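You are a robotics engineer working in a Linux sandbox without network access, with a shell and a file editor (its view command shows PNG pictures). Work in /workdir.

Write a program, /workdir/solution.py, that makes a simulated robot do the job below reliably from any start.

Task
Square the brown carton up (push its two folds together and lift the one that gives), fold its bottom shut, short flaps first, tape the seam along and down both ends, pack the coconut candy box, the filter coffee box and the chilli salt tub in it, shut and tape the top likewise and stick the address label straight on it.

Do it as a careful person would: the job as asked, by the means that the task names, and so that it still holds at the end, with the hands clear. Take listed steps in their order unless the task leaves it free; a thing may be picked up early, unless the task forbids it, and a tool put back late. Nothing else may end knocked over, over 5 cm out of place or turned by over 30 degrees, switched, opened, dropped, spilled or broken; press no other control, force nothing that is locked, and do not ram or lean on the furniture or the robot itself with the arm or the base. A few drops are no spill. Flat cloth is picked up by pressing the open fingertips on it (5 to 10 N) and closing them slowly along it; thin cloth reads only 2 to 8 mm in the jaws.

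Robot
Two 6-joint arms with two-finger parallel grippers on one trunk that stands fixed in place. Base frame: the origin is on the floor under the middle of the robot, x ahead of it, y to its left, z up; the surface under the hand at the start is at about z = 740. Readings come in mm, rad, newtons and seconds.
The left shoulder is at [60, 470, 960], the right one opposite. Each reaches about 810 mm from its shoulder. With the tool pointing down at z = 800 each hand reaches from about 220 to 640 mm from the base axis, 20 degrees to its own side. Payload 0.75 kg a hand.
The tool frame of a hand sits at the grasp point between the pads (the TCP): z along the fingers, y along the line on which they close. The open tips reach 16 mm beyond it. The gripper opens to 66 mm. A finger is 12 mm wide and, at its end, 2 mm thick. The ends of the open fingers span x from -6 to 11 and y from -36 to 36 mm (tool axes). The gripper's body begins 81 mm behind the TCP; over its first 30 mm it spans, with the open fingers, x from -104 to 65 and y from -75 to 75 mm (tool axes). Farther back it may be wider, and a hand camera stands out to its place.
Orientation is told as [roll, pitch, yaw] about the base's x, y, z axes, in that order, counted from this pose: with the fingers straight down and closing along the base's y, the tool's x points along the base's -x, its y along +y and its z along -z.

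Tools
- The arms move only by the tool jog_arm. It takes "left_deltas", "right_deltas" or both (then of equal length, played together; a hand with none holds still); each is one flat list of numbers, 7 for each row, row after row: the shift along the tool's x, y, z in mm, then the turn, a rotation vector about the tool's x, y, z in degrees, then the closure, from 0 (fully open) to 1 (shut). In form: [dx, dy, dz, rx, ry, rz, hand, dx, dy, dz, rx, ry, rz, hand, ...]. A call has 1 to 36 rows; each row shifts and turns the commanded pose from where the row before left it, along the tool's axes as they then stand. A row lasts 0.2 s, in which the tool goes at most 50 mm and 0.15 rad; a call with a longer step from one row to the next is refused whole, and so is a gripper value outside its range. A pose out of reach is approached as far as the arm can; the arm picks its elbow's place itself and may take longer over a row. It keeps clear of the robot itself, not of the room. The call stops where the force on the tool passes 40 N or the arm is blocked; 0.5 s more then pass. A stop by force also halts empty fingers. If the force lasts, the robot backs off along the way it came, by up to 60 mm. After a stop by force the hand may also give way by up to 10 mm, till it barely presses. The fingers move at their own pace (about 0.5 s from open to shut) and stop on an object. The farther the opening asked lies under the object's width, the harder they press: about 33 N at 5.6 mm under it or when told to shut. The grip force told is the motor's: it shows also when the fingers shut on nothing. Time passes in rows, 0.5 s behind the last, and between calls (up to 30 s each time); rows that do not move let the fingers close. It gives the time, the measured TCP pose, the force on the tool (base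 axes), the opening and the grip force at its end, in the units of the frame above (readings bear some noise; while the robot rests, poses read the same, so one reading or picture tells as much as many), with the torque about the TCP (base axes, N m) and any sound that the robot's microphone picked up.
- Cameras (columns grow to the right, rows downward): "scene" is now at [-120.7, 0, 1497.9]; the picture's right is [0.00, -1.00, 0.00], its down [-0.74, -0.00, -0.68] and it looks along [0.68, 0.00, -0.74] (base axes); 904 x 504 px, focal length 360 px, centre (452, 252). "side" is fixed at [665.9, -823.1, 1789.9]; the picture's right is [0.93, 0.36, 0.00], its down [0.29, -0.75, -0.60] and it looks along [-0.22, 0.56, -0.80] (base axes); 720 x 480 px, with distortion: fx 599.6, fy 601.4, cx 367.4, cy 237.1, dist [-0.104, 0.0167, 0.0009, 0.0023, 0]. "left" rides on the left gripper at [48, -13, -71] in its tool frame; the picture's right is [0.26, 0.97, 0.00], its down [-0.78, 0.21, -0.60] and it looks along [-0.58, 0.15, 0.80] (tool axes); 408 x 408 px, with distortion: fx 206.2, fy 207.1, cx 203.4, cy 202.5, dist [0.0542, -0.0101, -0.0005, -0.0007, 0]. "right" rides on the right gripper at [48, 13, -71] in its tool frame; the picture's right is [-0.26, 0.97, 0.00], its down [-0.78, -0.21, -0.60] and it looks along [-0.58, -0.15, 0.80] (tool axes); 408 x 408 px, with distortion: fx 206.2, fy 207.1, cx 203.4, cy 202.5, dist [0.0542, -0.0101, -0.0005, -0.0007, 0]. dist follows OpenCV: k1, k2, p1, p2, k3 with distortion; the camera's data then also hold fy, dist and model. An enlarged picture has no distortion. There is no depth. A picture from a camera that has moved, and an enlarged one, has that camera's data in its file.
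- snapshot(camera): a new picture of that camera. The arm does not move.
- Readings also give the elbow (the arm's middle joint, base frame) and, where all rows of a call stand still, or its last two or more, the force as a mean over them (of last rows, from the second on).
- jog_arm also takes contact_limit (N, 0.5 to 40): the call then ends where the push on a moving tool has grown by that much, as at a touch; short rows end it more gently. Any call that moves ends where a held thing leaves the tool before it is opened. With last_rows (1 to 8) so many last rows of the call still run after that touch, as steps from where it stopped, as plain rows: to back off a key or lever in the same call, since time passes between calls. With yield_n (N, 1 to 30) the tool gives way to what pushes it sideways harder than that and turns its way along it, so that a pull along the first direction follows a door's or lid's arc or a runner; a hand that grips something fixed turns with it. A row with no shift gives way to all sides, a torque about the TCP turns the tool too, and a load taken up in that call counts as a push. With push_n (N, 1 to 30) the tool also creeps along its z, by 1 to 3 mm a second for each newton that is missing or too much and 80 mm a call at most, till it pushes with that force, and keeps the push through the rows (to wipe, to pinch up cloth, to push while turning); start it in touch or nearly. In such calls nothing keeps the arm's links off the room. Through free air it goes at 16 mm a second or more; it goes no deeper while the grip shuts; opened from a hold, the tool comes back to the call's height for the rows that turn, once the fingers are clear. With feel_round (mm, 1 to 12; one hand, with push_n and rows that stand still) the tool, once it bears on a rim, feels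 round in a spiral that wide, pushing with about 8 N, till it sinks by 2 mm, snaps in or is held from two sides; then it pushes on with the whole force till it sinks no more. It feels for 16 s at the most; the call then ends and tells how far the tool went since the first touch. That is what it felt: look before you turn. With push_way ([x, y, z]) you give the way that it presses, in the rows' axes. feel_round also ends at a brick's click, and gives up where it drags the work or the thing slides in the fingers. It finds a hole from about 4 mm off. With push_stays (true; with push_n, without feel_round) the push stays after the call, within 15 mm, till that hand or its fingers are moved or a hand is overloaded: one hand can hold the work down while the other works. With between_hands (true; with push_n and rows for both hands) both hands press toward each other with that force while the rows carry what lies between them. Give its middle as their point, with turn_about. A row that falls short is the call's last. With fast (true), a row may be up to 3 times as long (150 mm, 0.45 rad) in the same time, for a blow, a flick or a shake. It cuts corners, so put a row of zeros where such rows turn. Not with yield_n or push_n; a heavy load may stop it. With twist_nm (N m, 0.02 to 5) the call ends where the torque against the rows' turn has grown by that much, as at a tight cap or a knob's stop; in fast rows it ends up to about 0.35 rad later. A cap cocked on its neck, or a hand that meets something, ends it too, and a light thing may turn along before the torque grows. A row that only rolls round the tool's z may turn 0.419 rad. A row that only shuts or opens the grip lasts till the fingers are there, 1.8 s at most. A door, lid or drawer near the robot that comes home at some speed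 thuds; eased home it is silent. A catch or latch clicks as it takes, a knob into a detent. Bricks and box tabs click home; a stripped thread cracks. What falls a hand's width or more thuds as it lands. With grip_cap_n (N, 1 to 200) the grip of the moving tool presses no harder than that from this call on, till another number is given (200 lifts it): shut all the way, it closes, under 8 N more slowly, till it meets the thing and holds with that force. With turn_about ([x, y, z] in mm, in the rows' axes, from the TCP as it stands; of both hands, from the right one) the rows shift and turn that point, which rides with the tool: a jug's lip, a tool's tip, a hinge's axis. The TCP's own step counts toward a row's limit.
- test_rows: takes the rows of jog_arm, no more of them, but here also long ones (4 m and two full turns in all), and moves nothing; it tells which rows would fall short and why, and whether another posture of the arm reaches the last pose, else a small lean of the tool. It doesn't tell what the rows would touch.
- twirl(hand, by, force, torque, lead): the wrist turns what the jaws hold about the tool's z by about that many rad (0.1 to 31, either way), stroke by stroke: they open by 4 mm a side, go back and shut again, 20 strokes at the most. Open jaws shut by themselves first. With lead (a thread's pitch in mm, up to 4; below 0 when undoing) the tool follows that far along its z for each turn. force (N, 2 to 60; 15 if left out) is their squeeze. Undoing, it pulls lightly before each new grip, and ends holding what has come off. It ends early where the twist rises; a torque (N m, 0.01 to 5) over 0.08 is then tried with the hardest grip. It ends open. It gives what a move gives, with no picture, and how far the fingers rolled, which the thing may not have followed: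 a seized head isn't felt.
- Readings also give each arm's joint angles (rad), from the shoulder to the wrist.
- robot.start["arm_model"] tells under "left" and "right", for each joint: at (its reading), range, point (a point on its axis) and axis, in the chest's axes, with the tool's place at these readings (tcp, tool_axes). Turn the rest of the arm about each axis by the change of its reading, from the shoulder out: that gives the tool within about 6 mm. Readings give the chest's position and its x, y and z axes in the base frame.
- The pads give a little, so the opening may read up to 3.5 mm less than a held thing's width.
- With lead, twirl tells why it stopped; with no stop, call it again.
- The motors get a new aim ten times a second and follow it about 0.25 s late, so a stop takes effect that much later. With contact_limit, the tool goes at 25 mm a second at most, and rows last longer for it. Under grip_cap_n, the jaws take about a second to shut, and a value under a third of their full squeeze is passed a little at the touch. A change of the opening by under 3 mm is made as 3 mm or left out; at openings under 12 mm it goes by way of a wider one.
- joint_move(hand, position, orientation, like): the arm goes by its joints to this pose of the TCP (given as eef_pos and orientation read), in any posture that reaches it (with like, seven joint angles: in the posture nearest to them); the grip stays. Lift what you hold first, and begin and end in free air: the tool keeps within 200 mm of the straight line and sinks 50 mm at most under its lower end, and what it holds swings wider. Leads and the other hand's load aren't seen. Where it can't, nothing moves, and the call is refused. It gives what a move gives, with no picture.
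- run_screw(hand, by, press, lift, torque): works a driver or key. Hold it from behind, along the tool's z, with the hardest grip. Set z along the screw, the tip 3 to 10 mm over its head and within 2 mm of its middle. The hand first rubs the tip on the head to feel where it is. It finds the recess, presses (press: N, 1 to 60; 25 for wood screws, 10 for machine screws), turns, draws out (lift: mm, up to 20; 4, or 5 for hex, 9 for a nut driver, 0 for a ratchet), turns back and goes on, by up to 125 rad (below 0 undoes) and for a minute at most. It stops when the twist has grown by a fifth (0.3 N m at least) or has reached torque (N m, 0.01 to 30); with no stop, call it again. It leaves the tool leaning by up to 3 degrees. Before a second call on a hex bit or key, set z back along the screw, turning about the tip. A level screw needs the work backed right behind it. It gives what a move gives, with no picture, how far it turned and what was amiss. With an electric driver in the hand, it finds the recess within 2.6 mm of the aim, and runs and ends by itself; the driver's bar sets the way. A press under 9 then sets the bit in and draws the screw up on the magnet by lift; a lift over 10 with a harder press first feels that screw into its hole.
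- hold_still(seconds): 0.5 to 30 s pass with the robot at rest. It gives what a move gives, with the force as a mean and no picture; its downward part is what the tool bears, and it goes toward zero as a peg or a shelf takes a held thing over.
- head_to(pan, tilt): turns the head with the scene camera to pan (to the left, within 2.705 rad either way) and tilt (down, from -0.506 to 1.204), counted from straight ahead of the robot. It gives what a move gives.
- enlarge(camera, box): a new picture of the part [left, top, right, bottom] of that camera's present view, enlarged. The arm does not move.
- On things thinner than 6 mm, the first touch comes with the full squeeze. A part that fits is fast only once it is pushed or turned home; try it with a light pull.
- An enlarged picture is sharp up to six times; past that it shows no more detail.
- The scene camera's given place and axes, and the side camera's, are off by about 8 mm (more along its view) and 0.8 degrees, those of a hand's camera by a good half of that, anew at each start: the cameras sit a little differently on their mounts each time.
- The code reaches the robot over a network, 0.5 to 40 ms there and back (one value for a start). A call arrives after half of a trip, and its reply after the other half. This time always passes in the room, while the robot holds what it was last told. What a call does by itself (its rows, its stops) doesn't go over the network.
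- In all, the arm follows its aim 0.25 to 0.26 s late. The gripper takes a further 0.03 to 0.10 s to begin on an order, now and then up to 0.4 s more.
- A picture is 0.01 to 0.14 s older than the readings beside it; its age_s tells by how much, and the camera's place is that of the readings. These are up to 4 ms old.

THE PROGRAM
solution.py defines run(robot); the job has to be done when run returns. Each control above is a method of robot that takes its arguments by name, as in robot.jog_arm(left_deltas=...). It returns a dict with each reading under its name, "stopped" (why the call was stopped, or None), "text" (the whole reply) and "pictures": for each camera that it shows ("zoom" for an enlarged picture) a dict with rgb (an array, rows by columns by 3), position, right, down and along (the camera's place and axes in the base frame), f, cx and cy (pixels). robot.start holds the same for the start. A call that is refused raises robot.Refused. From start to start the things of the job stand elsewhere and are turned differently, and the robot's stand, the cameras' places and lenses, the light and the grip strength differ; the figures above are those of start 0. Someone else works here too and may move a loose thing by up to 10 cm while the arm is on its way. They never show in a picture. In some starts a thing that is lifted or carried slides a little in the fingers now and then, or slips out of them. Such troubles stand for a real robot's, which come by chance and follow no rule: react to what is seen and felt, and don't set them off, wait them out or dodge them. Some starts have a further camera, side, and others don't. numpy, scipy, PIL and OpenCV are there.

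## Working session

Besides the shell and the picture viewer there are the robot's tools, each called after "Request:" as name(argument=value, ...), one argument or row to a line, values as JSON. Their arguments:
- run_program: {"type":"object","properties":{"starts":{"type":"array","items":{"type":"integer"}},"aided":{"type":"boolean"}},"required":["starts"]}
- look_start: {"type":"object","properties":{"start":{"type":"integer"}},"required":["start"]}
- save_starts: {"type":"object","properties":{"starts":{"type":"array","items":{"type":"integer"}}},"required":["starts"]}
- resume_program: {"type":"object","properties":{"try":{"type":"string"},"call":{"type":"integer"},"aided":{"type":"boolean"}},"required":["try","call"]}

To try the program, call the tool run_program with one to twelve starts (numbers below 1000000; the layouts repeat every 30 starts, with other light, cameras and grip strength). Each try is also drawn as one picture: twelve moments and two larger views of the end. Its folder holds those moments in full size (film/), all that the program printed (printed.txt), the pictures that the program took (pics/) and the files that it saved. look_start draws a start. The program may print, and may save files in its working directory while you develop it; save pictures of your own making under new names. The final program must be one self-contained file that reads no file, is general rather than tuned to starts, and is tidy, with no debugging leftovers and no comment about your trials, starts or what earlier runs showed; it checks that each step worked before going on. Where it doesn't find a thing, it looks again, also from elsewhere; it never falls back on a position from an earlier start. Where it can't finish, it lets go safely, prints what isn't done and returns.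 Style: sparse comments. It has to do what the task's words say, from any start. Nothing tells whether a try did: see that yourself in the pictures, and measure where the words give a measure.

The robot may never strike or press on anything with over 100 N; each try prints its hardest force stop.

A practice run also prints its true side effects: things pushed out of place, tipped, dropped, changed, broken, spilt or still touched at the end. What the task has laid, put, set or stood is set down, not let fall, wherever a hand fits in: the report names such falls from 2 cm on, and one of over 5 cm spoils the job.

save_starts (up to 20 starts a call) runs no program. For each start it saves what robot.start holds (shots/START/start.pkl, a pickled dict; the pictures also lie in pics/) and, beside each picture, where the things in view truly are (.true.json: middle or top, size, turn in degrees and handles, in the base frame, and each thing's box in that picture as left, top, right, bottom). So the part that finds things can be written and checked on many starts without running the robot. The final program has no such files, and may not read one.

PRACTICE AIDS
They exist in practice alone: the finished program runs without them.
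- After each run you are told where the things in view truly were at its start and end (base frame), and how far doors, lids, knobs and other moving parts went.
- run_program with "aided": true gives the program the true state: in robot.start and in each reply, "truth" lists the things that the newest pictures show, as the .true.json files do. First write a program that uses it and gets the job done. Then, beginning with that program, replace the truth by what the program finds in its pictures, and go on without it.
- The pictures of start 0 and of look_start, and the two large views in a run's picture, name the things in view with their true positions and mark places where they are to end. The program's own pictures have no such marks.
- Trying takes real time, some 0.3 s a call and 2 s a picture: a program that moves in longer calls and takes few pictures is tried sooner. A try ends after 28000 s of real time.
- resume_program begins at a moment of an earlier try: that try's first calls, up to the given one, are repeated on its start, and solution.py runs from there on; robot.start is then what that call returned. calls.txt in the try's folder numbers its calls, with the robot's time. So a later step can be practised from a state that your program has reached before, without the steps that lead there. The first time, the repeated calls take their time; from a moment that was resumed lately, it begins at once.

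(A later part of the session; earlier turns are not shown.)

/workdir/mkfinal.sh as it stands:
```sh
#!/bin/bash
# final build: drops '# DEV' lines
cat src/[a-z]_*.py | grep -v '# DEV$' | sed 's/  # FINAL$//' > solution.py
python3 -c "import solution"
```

```bash
cd /workdir && cat src/a_geom.py src/b_robot.py src/z_run.py
```

```text
"""Erects a carton, tapes its bottom, packs three goods, tapes its top and labels it.

Lengths are in mm, forces in N, angles in degrees except for joints.
"""
import math
import re
from collections import namedtuple
from contextlib import contextmanager, suppress

import cv2
import numpy as np
from scipy.optimize import least_squares
from scipy.spatial.transform import Rotation


class Failed(Exception):
    """A step did not work."""


# ---------------------------------------------------------------- geometry

X, Y, Z = np.eye(3)
ZERO = np.zeros(3)
DEG = math.pi / 180
DOWN = np.diag([-1., 1., -1.])


def vec(*a):
    return np.array(a, float)


def norm(v):
    return float(np.linalg.norm(v))


def unit(v):
    return v / norm(v)


def sin(a):
    return math.sin(a * DEG)


def cos(a):
    return math.cos(a * DEG)


def heading(v):
    return math.atan2(v[1], v[0]) / DEG


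def wrap(a, period=360):
    return (a + period / 2) % period - period / 2


def rot(v):
    return cv2.Rodrigues(np.asarray(v, float).reshape(3, 1))[0]


def rotvec(R):
    return Rotation.from_matrix(R).as_rotvec()


def Rx(a):
    return rot(X * a * DEG)


def Ry(a):
    return rot(Y * a * DEG)


def Rz(a):
    return rot(Z * a * DEG)


def frame(z, x):
    z = unit(z)
    x = unit(x - z * (x @ z))
    return np.column_stack([x, np.cross(z, x), z])


def aimed(azimuth, dip):
    """Tool axes with the fingers pointing that way and closing on a level line."""
    return Rz(azimuth) @ Ry(dip - 90) @ DOWN


def cuboid(xs, ys, zs):
    return np.array([(x, y, z) for x in xs for y in ys for z in zs], float)


def cylinder(x, y, radius, zs):
    return np.array([(x + radius * cos(a), y + radius * sin(a), z) for a in range(0, 360, 15) for z in zs])


# ---------------------------------------------------------------- arm model

SHOULDER = {'left': vec(60, 470, 960), 'right': vec(60, -470, 960)}
JOINT_SIGN = {'left': vec(-1, 1, 1, -1, 1, -1), 'right': np.ones(6)}
LOW = vec(-3.054, -1.815, .4, -3.054, -1.832, -3.054)
HIGH = vec(3.054, 1.221, 3.106, 3.054, 2.199, 3.054)
STIFFNESS = vec(80, 250, 220, 50, 60, 22)
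UPPER, FOREARM, HAND = vec(59.55, 0, 300), 300, 200
PARKED = vec(0, -.35, 1.6)
TIP = vec(3, 0, 16)
OPEN = 66


def chain(side, q):
    """TCP, tool axes, elbow and wrist."""
    R = rot(Z * q[0]) @ rot(Y * q[1])
    elbow = SHOULDER[side] + R @ UPPER
    R = R @ rot(Y * q[2])
    wrist = elbow + R[:, 2] * FOREARM
    R = R @ rot(Z * q[3]) @ rot(Y * q[4]) @ rot(Z * q[5])
    return wrist + R[:, 2] * HAND, R, elbow, wrist


def postures(side, p, R):
    """Joints for both ways of bending the wrist; none if out of reach."""
    w = p - R[:, 2] * HAND - SHOULDER[side]
    upper, crook = norm(UPPER), math.atan2(UPPER[0], UPPER[2])
    c = (w @ w - upper ** 2 - FOREARM ** 2) / (2 * FOREARM * upper)
    if abs(c) > 1:
        return []
    bend = math.acos(c)
    q0, q2 = math.atan2(w[1], w[0]), bend + crook
    q1 = math.atan2(math.hypot(w[0], w[1]), w[2]) - math.atan2(FOREARM * math.sin(bend), upper + FOREARM * c) - crook
    M = (rot(Z * q0) @ rot(Y * (q1 + q2))).T @ R
    q4 = math.acos(np.clip(M[2, 2], -1, 1))
    return [vec(q0, q1, q2, math.atan2(s * M[1, 2], s * M[0, 2]), s * q4, math.atan2(s * M[2, 1], -s * M[2, 0]))
            for s in (1, -1)]


def nearest_posture(side, p, R, q):
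    options = [q + wrap(o - q, 2 * math.pi) for o in postures(side, p, R)]
    return min(options, key=lambda o: np.abs(o - q).sum(), default=None)


def torques(side, q, point, force):
    """Joint torques (N m) of a force that acts at a point of the tool."""
    p, R, elbow, wrist = chain(side, q)
    A = rot(Z * q[0])
    B = A @ rot(Y * (q[1] + q[2]))
    axes = np.array([Z, A[:, 1], A[:, 1], B[:, 2], (B @ rot(Z * q[3]))[:, 1], R[:, 2]])
    pivots = np.array([SHOULDER[side]] * 2 + [elbow] + [wrist] * 3)
    return np.cross(axes, p + R @ point - pivots) @ force / 1000


def lag(side, q, sense):
    """How far gravity and friction keep the soft joints from their aim."""
    wrist, hand = (torques(side, q, -Z * back, -Z) for back in (HAND, HAND / 2))
    upper = .6 * (chain(side, q)[2] - SHOULDER[side]) @ rot(Z * q[0])[:, 0] / 1000 + .5 * wrist[1] + hand[1]
    sag = vec(0, 21.4 * upper, 28.6 * (.3 * wrist[2] + hand[2]), 83.7 * hand[3], 39.3 * hand[4], 0)
    return (sag - sense * vec(4.7, .8 + 14.3 * abs(upper), 8.3, 3.7, 2.3, 6.1)) / 1000


# ---------------------------------------------------------------- motion

class Way(namedtuple('Way', 'P R gap F', defaults=(None, None, None, ZERO))):
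    """A waypoint: place of the working point, tool axes, opening and force to exert."""

    def moved(self, shift):
        return self._replace(P=self.P + shift)

    def backed(self, by):
        return self.moved(-by * self.R[:, 2])

    def pushing(self, force):
        return self._replace(F=force)

    def opened(self, gap):
        return self._replace(gap=gap)

    def after(self, last):
        return Way(*(old if new is None else new for new, old in zip(self, last)))

    def towards(self, end, rows):
        turn = rotvec(self.R.T @ end.R)
        return [Way(self.P + (end.P - self.P) * u, self.R @ rot(turn * u), end.gap, self.F + (end.F - self.F) * u)
                for u in np.arange(1, rows + 1) / rows]


def raised(ways, by):
    return [way.moved(Z * by) for way in ways]


class Arm:
    """One arm, in calibrated coordinates: `zero` is what its joint readings lack, `mount` what its base's place lacks."""

    def __init__(self, rig, side, reply):
        self.rig, self.side = rig, side
        self.outward = Y if side == 'left' else -Y
        self.zero, self.mount, self.sense = np.zeros(6), ZERO, np.zeros(6)
        self.point, self.load = TIP, (ZERO, ZERO)
        self.goal, self.held = Way(gap=OPEN), None
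        self.table_colour = find_table_colour(reply['pictures'][side]['rgb'])
        self.read(reply)
        self.resync()

    def read(self, reply):
        self.motors = np.delete(vec(*reply[self.side + '_joint angles']), 2) * JOINT_SIGN[self.side]
        self.told = (vec(*reply[self.side + '_eef_pos']),
                     Rotation.from_euler('xyz', reply[self.side + '_orientation']).as_matrix() @ DOWN)
        self.gap = reply[self.side + '_grip_width']

    def way_at(self, q):
        p, R = chain(self.side, q)[:2]
        return Way(p + self.mount + R @ self.point, R, self.goal.gap)

    def tcp(self, way):
        return way.P - way.R @ self.point - self.mount, way.R

    @property
    def now(self):
        return self.way_at(self.motors + self.zero)

    def resync(self):
        self.sent, self.plan, self.goal = self.told, self.motors + self.zero, self.now

    def work_with(self, point):
        self.goal = self.goal.moved(self.goal.R @ (point - self.point))
        self.point = point

    def rows_to(self, start, end, step, turn):
        shift = max(norm(end.P - start.P), norm(end.P - start.P - (end.R - start.R) @ self.point))
        return max(1, math.ceil(max(shift / step, norm(rotvec(start.R.T @ end.R)) / turn, norm(end.F - start.F) / min(4, .4 * step))))

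    def room(self, q, ways):
        """The least room (rad) that the joints keep on the way from q through the waypoints."""
        least, last = 1, self.way_at(q)
        for way in ways:
            way = way.after(last)
            for w in last.towards(way, self.rows_to(last, way, 20, .07)):
                following = nearest_posture(self.side, *self.tcp(w), q)
                if following is None:
                    return -9
                least = min(least, (following - LOW).min(), (HIGH - following).min(), .7 - np.abs(following - q).max())
                q = following
            last = way
        return least

    def best_posture(self, ways):
        options = [(self.room(q, ways), q) for q in postures(self.side, *self.tcp(ways[0]))]
        return max(options, key=lambda o: min(o[0], .3) + .02 * (o[1][4] > 0), default=(-9, None))

    def joints(self, way, q):
        q = nearest_posture(self.side, *self.tcp(way), q)
        if q is None or (q < LOW - .03).any() or (q > HIGH).any():
            raise Failed(f'the {self.side} arm cannot reach {way.P.round()}')
        return q

    def row(self, way):
        """The next jog row; its aim leads the waypoint by what the soft joints will yield."""
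        q = self.joints(way, self.plan)
        self.sense = np.clip(self.sense + (q - self.plan) / .01, -1, 1)
        self.plan, self.goal = q, way
        effort = torques(self.side, q, self.point, way.F) + torques(self.side, q, *self.load)
        p, R = chain(self.side, q - self.zero - lag(self.side, q, self.sense) + effort / STIFFNESS)[:2]
        p0, R0 = self.sent
        shift, turn = R0.T @ (p - p0), rotvec(R0.T @ R)
        shift, turn = shift / max(1, norm(shift) / 49.5), turn / max(1, norm(turn) / .148)
        self.sent = p0 + R0 @ shift, R0 @ rot(turn)
        return [float(v) for v in (*shift, *turn / DEG, 1 - way.gap / OPEN)]

    def look(self):
        """A picture of the hand's camera, placed by the calibrated joints."""
        picture = self.rig.call('enlarge', camera=self.side, box=[0, 0, 408, 408])['pictures']['zoom']
        sight = Sight(picture, np.zeros(6), self.table_colour)
        (p, R), now = self.told, self.now
        turn = now.R @ R.T
        sight.origin, sight.axes = now.P - now.R @ self.point + turn @ (sight.origin - p), sight.axes @ turn.T
        return sight

    def go(self, *ways, **options):
        self.rig.play({self: ways}, **options)

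    def shift(self, by, **options):
        self.go(Way(self.goal.P + by), **options)

    def grip(self, gap, **options):
        self.held = None
        self.go(self.goal.opened(gap), hold=3, **options)

    def mind(self, name):
        """From now on, notice if the fingers close further."""
        self.held = name, self.gap - 8

    def check_hold(self):
        if self.held and self.gap < self.held[1]:
            (name, _), self.held = self.held, None
            raise Failed(f'the {name} has slipped out of the fingers')

    def jump(self, q, splits=2):
        """Go to a posture by the joints, in halves if the whole move is refused."""
        p, R = chain(self.side, q - self.zero)[:2]
        try:
            reply = self.rig.call('joint_move', hand=self.side, position=p.tolist(),
                                  orientation=Rotation.from_matrix(R @ DOWN).as_euler('xyz').tolist(),
                                  like=np.insert((q - self.zero) * JOINT_SIGN[self.side], 2, 0).tolist())
        except Failed:
            print('refused', self.side, self.plan, q, splits)  # DEV
            if not splits:
                raise
            self.jump((self.plan + q) / 2, splits - 1)
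            return self.jump(q, splits - 1)
        if reply['stopped']:
            self.resync()
            raise Failed(f'the {self.side} arm was stopped: {reply["stopped"]}')
        self.sense = np.clip(self.sense + (q - self.plan) / .01, -1, 1)
        self.sent, self.plan, self.goal = (p, R), q, self.way_at(q)

    @property
    def parked(self):
        return np.abs(self.plan[:3] - PARKED).max() < .05

    def withdraw(self):
        """Stop pressing, draw the empty hand back and up, and park it."""
        self.load = ZERO, ZERO
        self.work_with(TIP)
        if self.parked:
            return
        here = self.now
        for back, up in ((30, 110), (60, 50), (80, 0), (0, 40)):
            way = here.backed(back).moved(Z * up)
            if self.room(self.plan, [here, way]) > 0:
                self.go(here, way, step=20)
                break
        else:
            self.rig.call('jog_arm', **{self.side + '_deltas': [0, 0, -20, 0, 0, 0, 1 - here.gap / OPEN] * 4})
            self.resync()
        self.park()

    def park(self):
        if not self.parked:
            self.jump(np.r_[PARKED, self.plan[3:]])

    def enter(self, ways):
        """Come from the parking place to the first waypoint, in a posture that can follow the others."""
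        room, q = self.best_posture(ways)
        if room < 0:
            raise Failed(f'the {self.side} arm has no way through {[w.P.round().tolist() for w in ways]}')
        self.park()
        self.jump(np.r_[PARKED, q[3:]])
        self.jump(q)
        self.go(ways[0])


class Rig:
    """Both arms and the cameras."""

    def __init__(self, robot):
        self.robot = robot
        self.left, self.right = self.arms = [Arm(self, side, robot.start) for side in ('left', 'right')]
        self.camera_error = np.zeros(6)
        self.wide = self.table_colour = None

    def call(self, tool, **arguments):
        try:
            reply = getattr(self.robot, tool)(**arguments)
        except self.robot.Refused as refusal:
            raise Failed(f'{tool} was refused: {refusal}') from None
        if 'left_eef_pos' in reply:
            for arm in self.arms:
                arm.read(reply)
        return reply

    def wait(self, seconds):
        self.call('hold_still', seconds=seconds)

    def play(self, paths, step=34, turn=.12, hold=0, **options):
        """Move the arms through equally many waypoints each, at most `step` and `turn` a row."""
        arms, rows = list(paths), []
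        last, qs = [arm.goal for arm in arms], [arm.plan for arm in arms]
        for ends in zip(*paths.values()):
            ends = [way.after(old) for way, old in zip(ends, last)]
            count = max(arm.rows_to(old, way, step, turn) for arm, old, way in zip(arms, last, ends))
            for ways in zip(*[old.towards(way, count) for old, way in zip(last, ends)]):
                following = [arm.joints(way, q) for arm, way, q in zip(arms, ways, qs)]
                parts = 1 + int(np.abs(np.subtract(following, qs)).max() / .22)
                rows += zip(*[old.towards(way, parts) for old, way in zip(last, ways)])
                last, qs = ways, following
        rows += [rows[-1]] * hold
        for _ in range(4 + len(rows) // 36):
            reply = self.call('jog_arm', **options, **{
                arm.side + '_deltas': [v for ways in rows[:36] for v in arm.row(ways[i])] for i, arm in enumerate(arms)})
            stop = reply['stopped'] or 'as far as the arm can' in reply['text'] and 'a pose is out of reach'
            lost = stop and 'left the tool' in stop
            if lost and any(arm.held for arm in arms):
                self.wait(1)
            for arm in arms * bool(stop):
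                arm.resync()
            for arm in arms:
                arm.check_hold()
            done = lost and re.search(r'row (\d+)', stop)
            if stop and not done:
                break
            rows = rows[min(int(done.group(1)), len(rows) - 1) if stop else 36:]
            if not rows:
                return
        raise Failed(stop)

    def settle(self, *arms):
        """Let the pressing hands go on until they bear on something with just their force."""
        for _ in range(8):
            misses = [unit(arm.goal.F) * ((arm.now.P - arm.goal.P) @ unit(arm.goal.F)) for arm in arms]
            if max(map(norm, misses)) < 1.5:
                break
            self.play({arm: [arm.goal.moved(miss)] for arm, miss in zip(arms, misses)})

    def both(self, *pairs, **options):
        self.play(dict(zip(self.arms, zip(*pairs))), **options)

    def enter(self, pairs):
        for arm, ways in zip(self.arms, zip(*pairs)):
            arm.enter(ways)

    def park(self):
        for arm in self.arms:
            arm.park()

    def withdraw(self):
        for arm in self.arms:
            arm.withdraw()

    def face(self, pan, tilt):
        self.call('head_to', pan=pan, tilt=tilt)
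        self.wide = Sight(self.call('snapshot', camera='scene')['pictures']['scene'], self.camera_error)

    def look(self, P, height):
        """An enlarged scene picture about a place, `height` mm high there."""
        wide = self.wide
        rows, columns = wide.rgb.shape[:2]
        half = vec(columns / rows, 1) * height * wide.scale(P) / 2
        u = wide.project(P)
        box = np.r_[np.maximum(u - half, 0), np.minimum(u + half, (columns, rows))]
        picture = self.call('enlarge', camera='scene', box=[int(v) for v in box])['pictures']['zoom']
        return Sight(picture, self.camera_error, self.table_colour)


# ---------------------------------------------------------------- the job

STEPS = [('finding the things', survey, 2), ('squaring the carton up', square_up, 5), ('standing it bottom up', stand, 3),
         ('folding the bottom shut', shut, 4), ('taping the bottom', tape, 8), ('turning the carton upright', turn_over, 3),
         ('packing the goods', pack, 8), ('folding the top shut', shut, 4), ('taping the top', tape, 8),
         ('sticking the label on', stick_label, 4)]


def let_go(job):
    """Put the tape gun down if it is in the hand, and park both arms."""
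    for _ in range(3):
        try:
            job.right.check_hold()
            if job.gun and job.right.held:
                clear_gun(job)
                put_gun_back(job)
            job.gun = None
            return job.rig.withdraw()
        except Failed as failure:
            print('While letting go:', failure)
    with suppress(Failed):
        job.rig.park()


def attempt(job, name, step, tries):
    tries = min(tries, TRIES)  # DEV
    for job.tries in range(tries):
        try:
            step(job)
            return True
        except Failed as failure:
            print(f'Trouble {name}: {failure}.')
            trouble(job, failure)  # DEV
            let_go(job)
    return False


def run(robot):
    job = Job(Rig(robot))
    begin(job)  # DEV
    for done, step in enumerate(STEPS):
        if done < job.done: continue  # DEV
        if done >= LAST: return  # DEV
        if not attempt(job, *step):
            print('Not done:', ', '.join(name for name, _, _ in STEPS[done:]) + '.')
            return
        job.done = done + 1; mark(job, step[1].__name__)  # DEV
    print('The carton is packed, taped and labelled.')
```

```bash
cd /workdir && ./mkfinal.sh && wc -l solution.py && grep -n "DEV\|FINAL" solution.py; python3 -m pyflakes solution.py 2>&1 | head; cat src/g_tape.py
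```

```text
2038 solution.py
python3.13: No module named pyflakes


# ---------------------------------------------------------------- the tape gun

IN_LINE = frame(-X, Z)


def gun_in_hand(tilt, slip, across):
    """The gun's pose in the tool's axes."""
    R = Rx(1) @ Ry(tilt) @ IN_LINE
    return Pose(vec(across, 0, 6) + R @ (X * slip - GRIP), R)


def find_held_gun(sight, hand):
    def placed(*parts):
        return lambda *x: [hand.place(gun_in_hand(*x).place(points)) for points in parts]

    layer = placed(GUN_HANDLE, GUN_ROLL), ['card', 'red'], ['table', 'white']
    x, quality = sight.fit([layer], [(tilt, 0, -4) for tilt in range(-45, 31, 15)], (4, 6, 3), doubt=vec(90, 20, 4))
    print('held gun', x.round(1), round(quality, 2), gun_in_hand(*x).at(*ROLLER).round(1), end=' ')  # DEV
    if quality < .7 or abs(x[1]) > 45 or sight.share(placed(GUN_ROLL)(*x), 'card') < .15:
        raise Failed('the tape gun is not seen in the hand')
    return x


def see_held_gun(job):
    """Look at the hanging gun edge-on, and make its roller the working point."""
    rig, right = job.rig, job.right
    hand = Pose(*right.now[:2])
    x = find_held_gun(rig.look(hand.at(0, 0, 100), 320), hand)
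    job.gun = gun_in_hand(*x)
    right.load = job.gun.at(30, 0, 0), Z * 4.5
    print(gun_rel(job))  # DEV
    return x[0]


def see_gun(job, expected):
    if job.gun_left:
        return search(job.rig, lambda sight: find_gun(sight, expected), expected.P)
    carton = job.box.place(carton_shape(90, LONG_DOWN, STRAIGHT))
    return search(job.rig, lambda sight: find_fallen_gun(sight, carton), expected.P, 460)


def showing_gun(job, lean=0):
    P = vec(job.work[0] + 60, -500, TABLE + 290)
    return Way(P, Rz(heading(P - job.rig.wide.origin) + 90) @ Ry(-lean) @ DOWN, 0)


def on_edge(gun):
    return abs(gun.R[2, 2]) < .5


def hand_room(job, way):
    """How far the hand keeps from the carton and the robot's trunk."""
    return clearance(hand_points(way), [(job.box, vec(88, 118, 85)), TRUNK])


def draw_gun(job, gun):
    """Press on top of the roll and draw it to the open table; if it stands on edge, across, until it falls over."""
    right, hub = job.right, gun.at(*HUB)
    top, along, sink = hub + Z * 26, unit((showing_gun(job).P - Y * 40 - hub) * vec(1, 1, 0)), 0
    if on_edge(gun):
        top, along, sink = hub + Z * 54, gun.R[:, 2] * (1 if gun.R[:, 2] @ along > .3 else -1), 17

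    def path(R):
        return [Way(top + along * by + Z * up, R, 0, -Z * force) for by, up, force in (
            (0, 90, 0), (0, 20, 0), (0, 0, 0), (0, 0, 6), (45, 0, 6), (90, -sink, 3 if sink else 6), (90, 90, 0))]

    def worth(ways):
        return right.best_posture(ways)[0] > 0, min(20, *[hand_room(job, way) for way in ways])

    out, inward = heading(top - SHOULDER['right']), heading(job.box.P - top)
    ways = max((path(aimed(*lean)) for lean in ((out, 80), (out, 100), (inward, 65), (inward, 50))), key=worth)
    right.enter(ways)
    right.go(*ways[1:], step=12)
    right.park()


def find_gun_to_take(job):
    """Where the gun lies, after laying a fallen one flat and clear."""
    gun = see_gun(job, job.gun_home)
    for _ in range(4):
        room = min(hand_room(job, Way(gun.at(*GRIP) - Z * 16, aimed(heading(gun.R[:, 0]), dip), 58)) for dip in (75, 90))
        print('gun room', round(room), gun.R[2].round(1))  # DEV
        if job.gun_left or room > 10 and not on_edge(gun):
            return gun
        draw_gun(job, gun)
        gun = see_gun(job, gun)
    raise Failed('the tape gun does not lie free')


def reaches_left_end(job):
    """Whether the gun is tilted far enough in the fingers for that."""
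    ways = [rolling(job, ON_END + 12, DOWN_END, 3), rolling(job, ON_END - 10, LID + 6, 8)]
    return job.right.best_posture([way.moved(-way.R @ job.gun.at(*ROLLER)) for way in ways])[0] > .27


def take_gun(job):
    """Lift the gun by its handle; its weight swings it down until it hangs in line with the fingers."""
    right = job.right
    right.withdraw()
    gun = find_gun_to_take(job)
    right.work_with(ZERO)

    def way(up, lean, ahead=0, gap=58, twist=1.):
        """An upturned gun is taken with the hand turned round, a far one is drawn nearer as it rises."""
        yaw, upturned, P = heading(gun.R[:, 0]), gun.R[2, 2] < 0, gun.at(*GRIP)
        out = (P - SHOULDER['right']) * vec(1, 1, 0)
        nearer = unit(out) * max(0, norm(out) - 470) * up / 250 * (not gap)
        turn = np.clip(wrap(yaw + 180 * upturned - heading(out)), -168, 168) * twist
        return Way(P + Rz(yaw) @ vec(ahead, 0, up) - nearer, Rz(heading(out) + turn) @ Ry(lean if upturned else -lean) @ DOWN, gap)

    def path(lean):
        untwist = [way(260, 0, -20, 0, .5)] * bool(gun.R[2, 2] < 0 or abs(gun.yaw) > 80)
        return [way(110, lean), way(40, lean), way(0, lean), way(80, lean, 10, 0), way(160, lean / 2, 0, 0),
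                way(250, 0, -20, 0), *untwist, showing_gun(job)]

    slant = max((15, 0, -18), key=lambda lean: min(right.best_posture(path(lean))[0], .03))
    right.enter(path(slant))
    if job.gun_left:
        gun = see_gun(job, gun)
        if norm(gun.P - job.gun_left.P) > 15:
            job.gun_home = gun
        job.gun_left = gun
    ways = path(slant)
    right.go(*ways[:2])
    right.go(ways[2], step=15)
    right.grip(0, grip_cap_n=200)
    if not 15 < right.gap < 28:
        right.grip(58)
        raise Failed('the handle of the tape gun is not in the fingers')
    job.gun, job.gun_left = gun_in_hand(0, 0, -4), None
    right.mind('tape gun')
    right.load = Z * 60, Z * 3.5
    right.go(*ways[3:], step=20)
    lean = 17 - see_held_gun(job)
    for _ in range(3):
        right.go(showing_gun(job, lean), turn=.08, hold=2)
        right.go(showing_gun(job, 10), turn=.08, hold=1)
        if see_held_gun(job) > 9 and reaches_left_end(job):
            break
        lean += 10
    right.work_with(job.gun.at(*ROLLER))


def put_gun_back(job):
    """Stand the gun on its nose and let it down about that."""
    right, home = job.right, job.gun_home
    lean = max(heading(job.gun.R[::-2, 0]), 10) + 20
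    right.work_with(ZERO)

    def way(pitch, slant, up=0):
        P = home.at(141, -17, -29) + home.R @ Ry(pitch) @ vec(-235, 0, 29)
        return Way(P + Z * up, home.R @ Ry(-slant) @ DOWN, 0)

    right.go(way(70, lean, 70), way(70, lean, 20), turn=.1)
    right.load = Z * 60, Z * 3
    right.go(way(68, lean), way(50, 28), way(30, 20), way(15, 15), way(0, 15, -1), step=14)
    right.load = ZERO, ZERO
    print('laid', lags(job), truth_gun(job).P)  # DEV
    right.grip(50)
    job.gun = None
    right.shift(Z * 130, step=25)
    right.work_with(TIP)
    gun = search(job.rig, lambda sight: find_gun(sight, home), home.P)
    print('back', gun.P - home.P, gun.yaw - home.yaw)  # DEV
    if norm(gun.P - home.P) > 35 or abs(wrap(gun.yaw - home.yaw)) > 20:
        raise Failed('the tape gun is not back in its place')
    job.gun_left = gun


def return_gun(job):
    """Fetch the gun if it has fallen, or was not seen back in its place."""
    if not job.gun_left:
        see_box(job, LONG_DOWN)
        take_gun(job)
        put_gun_back(job)


# ---------------------------------------------------------------- taping

END = HALF_LENGTH + BOARD
ON_TOP, ON_END, DOWN_END = LID + 12.5, END + 12.5, LID - 66


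def rolling(job, y, z, slant, x=0):
    """The roller at that place over the seam, with the gun slanting to the right."""
    box = job.box
    return Way(box.at(x + (-2, 0, -8, 6, -14, 12)[job.tries % 6], y, z), box.R @ Rx(slant) @ DOWN @ IN_LINE @ job.gun.R.T, 0)


def hover(job, *stations):
    job.right.go(*[rolling(job, *station) for station in stations], turn=.1)


def stroke(job, push, *stations):
    """Set the roller on at the first station with just that force, and roll it through the others."""
    rig, left, right = job.rig, job.left, job.right
    push, ways = job.box.R @ push, [rolling(job, *station) for station in stations]
    hold = left.goal
    braced = hold.pushing(hold.F - push * vec(.7, .7, 0))
    trace(job, 'hover')  # DEV
    right.go(ways[0].moved(-14 * unit(push)), step=12)
    rig.both((braced, right.goal.pushing(push)), step=5)
    rig.settle(right)
    trace(job, 'on')  # DEV
    miss = right.goal.P - ways[0].P
    for way in ways[1:]:
        rig.both((braced, way.moved(miss).pushing(push)), step=10, turn=.08)
        trace(job, 'at')  # DEV
    rig.both((hold, ways[-1].moved(-10 * unit(push))), step=12)


def bare_spots(sight, box, spots):
    """Those of the spots (y, z) on the seam's line that look no different from the card beside them."""
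    def tint(y, z, xs):
        return sight.tint(box.place(cuboid(xs, (y,), (z,))))

    print([round(norm(tint(*spot, range(-9, 10, 2)) - tint(*spot, [*range(-62, -40, 2), *range(42, 64, 2)])), 2) for spot in spots])  # DEV
    return [spot for spot in spots
            if norm(tint(*spot, range(-9, 10, 2)) - tint(*spot, [*range(-62, -40, 2), *range(42, 64, 2)])) < .07]


def seam_is_bare(job):
    return len(bare_spots(job.rig.look(job.box.at(0, 0, LID), 260), job.box, [(y, LID) for y in range(-45, 20, 10)])) > 3


def tack(job):
    """A first piece of tape keeps the long flaps down."""
    hover(job, (-240, ON_TOP + 10, 30), (-130, ON_TOP + 40, 40), (0, ON_TOP + 18, 40, 3))
    stroke(job, -Z * 8, (0, ON_TOP, 40, 3), (-70, ON_TOP, 40, 3))
    hover(job, (-220, ON_TOP + 50, 40))
    if seam_is_bare(job):
        raise Failed('the tape has not taken')


def holding(box, x, height=0):
    return Way(box.at(x, 50, LID + height), box.R @ aimed(-42, 35), 0)


def hold_down(job, x):
    """The left fingertips press on the top, x from the seam."""
    left, box = job.left, job.box
    left.go(Way(left.goal.P), Way(left.goal.P + Z * 10), holding(box, x, 20), step=20)
    left.go(holding(box, x, 4), holding(box, x, 4).pushing(-Z * 20), step=10)
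    job.rig.settle(left)


def run_tape(job):
    """Up the left end, along the seam and down the right end, where the blade cuts."""
    left, box = job.left, job.box
    left.withdraw()
    left.enter([holding(box, -54, 30).backed(60), holding(box, -54), holding(box, 0)])
    unmoved(job, SHUT)
    hold_down(job, -54)
    hover(job, (-110, ON_TOP + 45, 38), (ON_END + 22, ON_TOP + 25, 25), (ON_END + 18, LID - 20, 12), (ON_END + 12, DOWN_END, 3))
    stroke(job, -Y * 6, (ON_END - 10, DOWN_END, 3), (ON_END - 10, LID + 6, 8))
    hover(job, (ON_END + 5, ON_TOP + 20, 15), (60, ON_TOP + 18, 25, 2))
    stroke(job, -Z * 8, (60, ON_TOP, 25, 2), (95, ON_TOP, 25, 2), (-END - 25, ON_TOP, 30, 7))
    hover(job, (-ON_END - 40, ON_TOP + 5, 45), (-ON_END - 25, LID - 20, 64))
    hold_down(job, 0)
    stroke(job, Y * 7, *[(-ON_END - 4, LID - depth, slant) for depth, slant in ((20, 64), (5, 64), (56, 64), (56, 42))])
    hover(job, (-ON_END - 120, DOWN_END + 30, 30))
    trace(job, 'off')  # DEV
    left.withdraw()


def clear_gun(job):
    """From wherever the roller is, take the gun up and to the right of the carton."""
    right, box = job.right, job.box
    _, y, z = (right.now.P - box.P) @ box.R
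    if right.point[2] > 100 and y > -ON_END - 60:
        aside = 20 * np.sign(y) * (z < LID + 8)
        right.go(right.now.moved(box.R @ vec(0, aside, 10)), rolling(job, y + aside, ON_TOP + 40, 25 if y > 0 else 40),
                 rolling(job, -220, ON_TOP + 50, 40), step=20)


def check_tape(job):
    rig, box = job.rig, job.box
    views = at_ends(Pose(box.at(0, 0, LID + 10), box.R), END + 80, 32, 0, OPEN)
    rig.enter([raised(views, 40), views])
    rig.both(views)
    box = see_box(job, SHUT)
    bare = bare_spots(rig.look(box.at(0, 0, LID), 260), box, [(y, LID) for y in range(-104, 105, 13)])
    for arm in rig.arms:
        bare += bare_spots(arm.look(), box, [(END * arm.outward[1], LID - depth) for depth in (12, 23, 34, 45)])
    return bare


def tape(job):
    return_gun(job)
    if not job.taped:
        hold_flaps(job)
        see_box(job, SHUT)
        take_gun(job)
        if seam_is_bare(job):
            tack(job)
        run_tape(job)
        job.taped = True
        put_gun_back(job)
    bare, job.taped = check_tape(job), False
    if bare:
        raise Failed('the tape does not cover the seam and both ends')


def turn_over(job):
    """Squeeze the end walls at the carton's balance and roll it upright."""
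    rig, start = job.rig, see_box(job, SHUT)
    end = vec(*job.work[:2], UPRIGHT)
    first, high, last = INVERTED - 10, INVERTED + 45, UPRIGHT + 10

    def held(u, z, dip, reach=112):
        P = start.P + (end - start.P) * u
        return at_ends(Pose(vec(*P[:2], z), Rz(start.yaw * (1 - u))), reach, dip, 180 - 180 * u)

    carry = [held(0, first + 30, -8)] + [held(u, high, 14 * u - 7) for u in np.linspace(0, 1, 13)[1:-1]] + [held(1, INVERTED, 7)]
    away = held(1, last + 70, 30, 190)
    rig.enter([held(0, high, -20, 190), held(0, first, -20, 140)] + carry + [held(1, last, 30), away])
    unmoved(job, SHUT)
    rig.both(held(0, first + 10, -20, 150), held(0, first, -20, 130))
    rig.both(held(0, first, -20), squeezing(held(0, first, -20), 16), step=10, hold=1)
    print('squeeze', lags(job), truth_box(job))  # DEV
    rig.both(squeezing(carry[0], 16), step=10)
    print('lifted', lags(job), truth_box(job))  # DEV
    rig.both(*[squeezing(pair, 16) for pair in carry[1:]], step=20, turn=.1)
    print('rolled', lags(job), truth_box(job))  # DEV
    rig.both(*[squeezing(held(1, last + up, dip), 16) for up, dip in ((32, 13), (12, 23), (-4, 30))], step=12, hold=1)
    print('down', lags(job), truth_box(job))  # DEV
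    rig.both(held(1, last - 2, 30), held(1, last + 2, 30, 125), step=8)
    rig.both(away)
    job.box, job.folded = Pose(end, np.eye(3)), False
    see_box(job, STRAIGHT)
```

Request:
run_program(
  starts=[164,165,166,167,168,169,152,153,154,155,156,157],
)

```text
start 164: the program ran to its end; ended at 859 s after 566 calls; force stops 0; side effects: none; picture: runs/097_start164/film.png
truly, at the start (base frame, mm): brown carton middle [400.0, -70.0, 742.0], turned -90.0 degrees; coconut candy box middle [340.0, 151.0, 757.0], turned -47.0 degrees; brown carton inside top [355.0, -70.0, 823.0], turned -90.0 degrees; filter coffee box middle [300.0, 336.0, 760.0], turned 100.0 degrees; chilli salt tub middle [428.0, 280.0, 763.0], turned 5.0 degrees; address label middle [505.0, 210.0, 815.0], turned -90.0 degrees; brown carton left bottom flap middle [313.0, -40.0, 748.0], turned to 0.0 degrees (shut 90.0, open 0.0); brown carton left wall middle [400.0, -40.0, 748.0], turned to 2.0 degrees (shut 90.0, open 0.0); brown carton front bottom flap middle [309.0, -70.0, 742.0], turned to 0.0 degrees (shut 90.0, open 0.0); brown carton left top flap middle [487.0, -40.0, 748.0], turned to 0.0 degrees (shut 90.0, open 0.0); brown carton front top flap middle [491.0, -70.0, 742.0], turned to 0.0 degrees (shut 90.0, open 0.0); label feeder middle [531.0, 210.0, 777.0], turned -90.0 degrees; brown carton back bottom flap middle [309.0, -230.0, 751.0], turned to 0.0 degrees (shut 90.0, open 0.0); brown carton back wall middle [400.0, -230.0, 751.0], turned to 178.0 degrees (shut 90.0, open 0.0); brown carton right bottom flap middle [313.0, -260.0, 745.0], turned to -0.0 degrees (shut 90.0, open 0.0); brown carton right wall middle [400.0, -260.0, 745.0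], turned to 2.0 degrees (shut 90.0, open 0.0)
truly, at the end (base frame, mm): brown carton middle [437.0, -214.0, 792.0], turned -92.0 degrees; coconut candy box middle [375.0, -152.0, 764.0], turned -1.0 degrees; brown carton inside top [355.0, -210.0, 748.0], turned -92.0 degrees; filter coffee box middle [388.0, -219.0, 765.0], turned 178.0 degrees; chilli salt tub middle [302.0, -215.0, 768.0], turned 62.0 degrees; address label middle [316.0, -209.0, 845.0], turned 179.0 degrees; brown carton right top flap middle [353.0, -281.0, 839.0], turned to 90.7 degrees (shut 90.0, open 0.0); brown carton front top flap middle [396.0, -212.0, 843.0], turned to 90.1 degrees (shut 90.0, open 0.0); brown carton back top flap middle [314.0, -207.0, 843.0], turned to 90.3 degrees (shut 90.0, open 0.0); brown carton right wall middle [351.0, -321.0, 792.0], turned to 90.5 degrees (shut 90.0, open 0.0); red tape gun middle [416.0, -485.0, 769.0], turned 11.0 degrees
truly, parts that move: brown carton left bottom flap turns from 90 (shut) to 0 (open) degrees: 0 at the start, 0 to 106 on the way, 89.7 at the end; brown carton left wall turns from 90 (shut) to 0 (open) degrees: 2 at the start, 2 to 135 on the way, 90.5 at the end; brown carton front bottom flap turns from 90 (shut) to 0 (open) degrees: 0 at the start, -1 to 90.3 on the way, 90 at the end; brown carton left top flap turns from 90 (shut) to 0 (open) degrees: 0 at the start, 0 to 105.8 on the way, 90 at the end; brown carton front top flap turns from 90 (shut) to 0 (open) degrees: 0 at the start, -0.6 to 90.4 on the way, 90.1 at the end; brown carton back bottom flap turns from 90 (shut) to 0 (open) degrees: 0 at the start, -0.6 to 90.5 on the way, 90 at the end; brown carton back wall turns from 90 (shut) to 0 (open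) degrees: 178 at the start, 45 to 178 on the way, 89.5 at the end; brown carton right bottom flap turns from 90 (shut) to 0 (open) degrees: -0 at the start, -0 to 155.3 on the way, 89.7 at the end
The carton is packed, taped and labelled.

start 165: the program ran to its end; ended at 902 s after 592 calls; force stops 0; side effects: none; picture: runs/097_start165/film.png
truly, at the start (base frame, mm): brown carton middle [453.0, -127.0, 742.0], turned -95.0 degrees; coconut candy box middle [371.0, 88.0, 757.0], turned -156.0 degrees; brown carton inside top [409.0, -123.0, 823.0], turned -95.0 degrees; filter coffee box middle [424.0, 221.0, 760.0], turned -11.0 degrees; chilli salt tub middle [514.0, 58.0, 763.0], turned 10.0 degrees; address label middle [622.0, 110.0, 815.0], turned -91.0 degrees; brown carton left bottom flap middle [369.0, -90.0, 748.0], turned to 0.0 degrees (shut 90.0, open 0.0); brown carton front bottom flap middle [362.0, -120.0, 742.0], turned to 0.0 degrees (shut 90.0, open 0.0); brown carton back bottom flap middle [350.0, -279.0, 751.0], turned to 0.0 degrees (shut 90.0, open 0.0); brown carton left wall middle [456.0, -97.0, 748.0], turned to 2.0 degrees (shut 90.0, open 0.0); brown carton right bottom flap middle [351.0, -309.0, 745.0], turned to -0.0 degrees (shut 90.0, open 0.0); brown carton back wall middle [441.0, -286.0, 751.0], turned to 178.0 degrees (shut 90.0, open 0.0); brown carton right wall middle [438.0, -316.0, 745.0], turned to 2.0 degrees (shut 90.0, open 0.0); label feeder middle [648.0, 109.0, 777.0], turned -91.0 degrees; brown carton left top flap middle [543.0, -104.0, 748.0], turned to 0.0 degrees (shut 90.0, open 0.0); brown carton front top flap middle [544.0, -134.0, 742.0], turned to 0.0 degrees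 (shut 90.0, open 0.0)
truly, at the end (base frame, mm): brown carton middle [436.0, -204.0, 792.0], turned -92.0 degrees; coconut candy box middle [375.0, -149.0, 764.0], turned 178.0 degrees; brown carton inside top [355.0, -200.0, 748.0], turned -92.0 degrees; filter coffee box middle [389.0, -210.0, 765.0], turned -2.0 degrees; chilli salt tub middle [301.0, -202.0, 766.0], turned -173.0 degrees; address label middle [314.0, -199.0, 845.0], turned 178.0 degrees; brown carton right top flap middle [351.0, -272.0, 839.0], turned to 90.6 degrees (shut 90.0, open 0.0); brown carton front top flap middle [396.0, -202.0, 843.0], turned to 90.2 degrees (shut 90.0, open 0.0); brown carton back top flap middle [313.0, -199.0, 843.0], turned to 90.3 degrees (shut 90.0, open 0.0); brown carton right wall middle [350.0, -312.0, 792.0], turned to 89.9 degrees (shut 90.0, open 0.0); brown carton left top flap middle [358.0, -129.0, 839.0], turned to 90.0 degrees (shut 90.0, open 0.0)
truly, parts that move: brown carton left bottom flap turns from 90 (shut) to 0 (open) degrees: 0 at the start, 0 to 105.8 on the way, 89.7 at the end; brown carton front bottom flap turns from 90 (shut) to 0 (open) degrees: 0 at the start, 0 to 90.3 on the way, 90 at the end; brown carton back bottom flap turns from 90 (shut) to 0 (open) degrees: 0 at the start, 0 to 90.4 on the way, 90 at the end; brown carton left wall turns from 90 (shut) to 0 (open) degrees: 2 at the start, 2 to 135 on the way, 89.9 at the end; brown carton right bottom flap turns from 90 (shut) to 0 (open) degrees: -0 at the start, -0 to 152.7 on the way, 89.7 at the end; brown carton back wall turns from 90 (shut) to 0 (open) degrees: 178 at the start, 45 to 178 on the way, 90.1 at the end; brown carton right wall turns from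 90 (shut) to 0 (open) degrees: 2 at the start, 2 to 135 on the way, 89.9 at the end; brown carton left top flap turns from 90 (shut) to 0 (open) degrees: 0 at the start, 0 to 106.1 on the way, 90 at the end
Trouble packing the goods: the coconut candy box is not well in the fingers.
The carton is packed, taped and labelled.

start 166: the program ran to its end; ended at 862 s after 567 calls; force stops 0; side effects: none; picture: runs/097_start166/film.png
truly, at the start (base frame, mm): brown carton middle [450.0, -120.0, 742.0], turned -90.0 degrees; coconut candy box middle [414.0, 209.0, 757.0], turned 0.0 degrees; brown carton inside top [405.0, -120.0, 823.0], turned -90.0 degrees; filter coffee box middle [431.0, 281.0, 760.0], turned 179.0 degrees; chilli salt tub middle [314.0, 302.0, 763.0], turned 32.0 degrees; address label middle [555.0, 160.0, 815.0], turned -90.0 degrees; brown carton left bottom flap middle [363.0, -90.0, 748.0], turned to 0.0 degrees (shut 90.0, open 0.0); brown carton front bottom flap middle [359.0, -120.0, 742.0], turned to 0.0 degrees (shut 90.0, open 0.0); brown carton left wall middle [450.0, -90.0, 748.0], turned to 2.0 degrees (shut 90.0, open 0.0); brown carton back bottom flap middle [359.0, -280.0, 751.0], turned to 0.0 degrees (shut 90.0, open 0.0); brown carton left top flap middle [537.0, -90.0, 748.0], turned to 0.0 degrees (shut 90.0, open 0.0); label feeder middle [581.0, 160.0, 777.0], turned -90.0 degrees; brown carton front top flap middle [541.0, -120.0, 742.0], turned to 0.0 degrees (shut 90.0, open 0.0); brown carton back wall middle [450.0, -280.0, 751.0], turned to 178.0 degrees (shut 90.0, open 0.0); brown carton right bottom flap middle [363.0, -310.0, 745.0], turned to -0.0 degrees (shut 90.0, open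 0.0); brown carton right wall middle [450.0, -310.0, 745.0], turned to 2.0 degrees (shut 90.0, open 0.0)
truly, at the end (base frame, mm): brown carton middle [447.0, -212.0, 792.0], turned -92.0 degrees; coconut candy box middle [383.0, -156.0, 764.0], turned 0.0 degrees; brown carton inside top [366.0, -210.0, 748.0], turned -92.0 degrees; filter coffee box middle [400.0, -219.0, 765.0], turned 178.0 degrees; chilli salt tub middle [312.0, -212.0, 766.0], turned -119.0 degrees; address label middle [328.0, -207.0, 845.0], turned 178.0 degrees; brown carton right top flap middle [363.0, -281.0, 839.0], turned to 90.5 degrees (shut 90.0, open 0.0); brown carton front top flap middle [407.0, -211.0, 843.0], turned to 90.2 degrees (shut 90.0, open 0.0); brown carton back top flap middle [325.0, -209.0, 843.0], turned to 90.3 degrees (shut 90.0, open 0.0); brown carton right wall middle [362.0, -322.0, 792.0], turned to 89.9 degrees (shut 90.0, open 0.0); brown carton left top flap middle [368.0, -139.0, 839.0], turned to 90.0 degrees (shut 90.0, open 0.0)
truly, parts that move: brown carton left bottom flap turns from 90 (shut) to 0 (open) degrees: 0 at the start, 0 to 106.1 on the way, 89.7 at the end; brown carton front bottom flap turns from 90 (shut) to 0 (open) degrees: 0 at the start, 0 to 90.4 on the way, 90 at the end; brown carton left wall turns from 90 (shut) to 0 (open) degrees: 2 at the start, 2 to 135 on the way, 89.9 at the end; brown carton back bottom flap turns from 90 (shut) to 0 (open) degrees: 0 at the start, 0 to 90.5 on the way, 90 at the end; brown carton left top flap turns from 90 (shut) to 0 (open) degrees: 0 at the start, 0 to 106 on the way, 90 at the end; brown carton front top flap turns from 90 (shut) to 0 (open) degrees: 0 at the start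, -0.5 to 90.4 on the way, 90.2 at the end; brown carton back wall turns from 90 (shut) to 0 (open) degrees: 178 at the start, 45 to 178 on the way, 90.1 at the end; brown carton right bottom flap turns from 90 (shut) to 0 (open) degrees: -0 at the start, -0 to 156.7 on the way, 89.7 at the end
The carton is packed, taped and labelled.

start 167: the program ran to its end; ended at 857 s after 548 calls; force stops 0; side effects: none; picture: runs/097_start167/film.png
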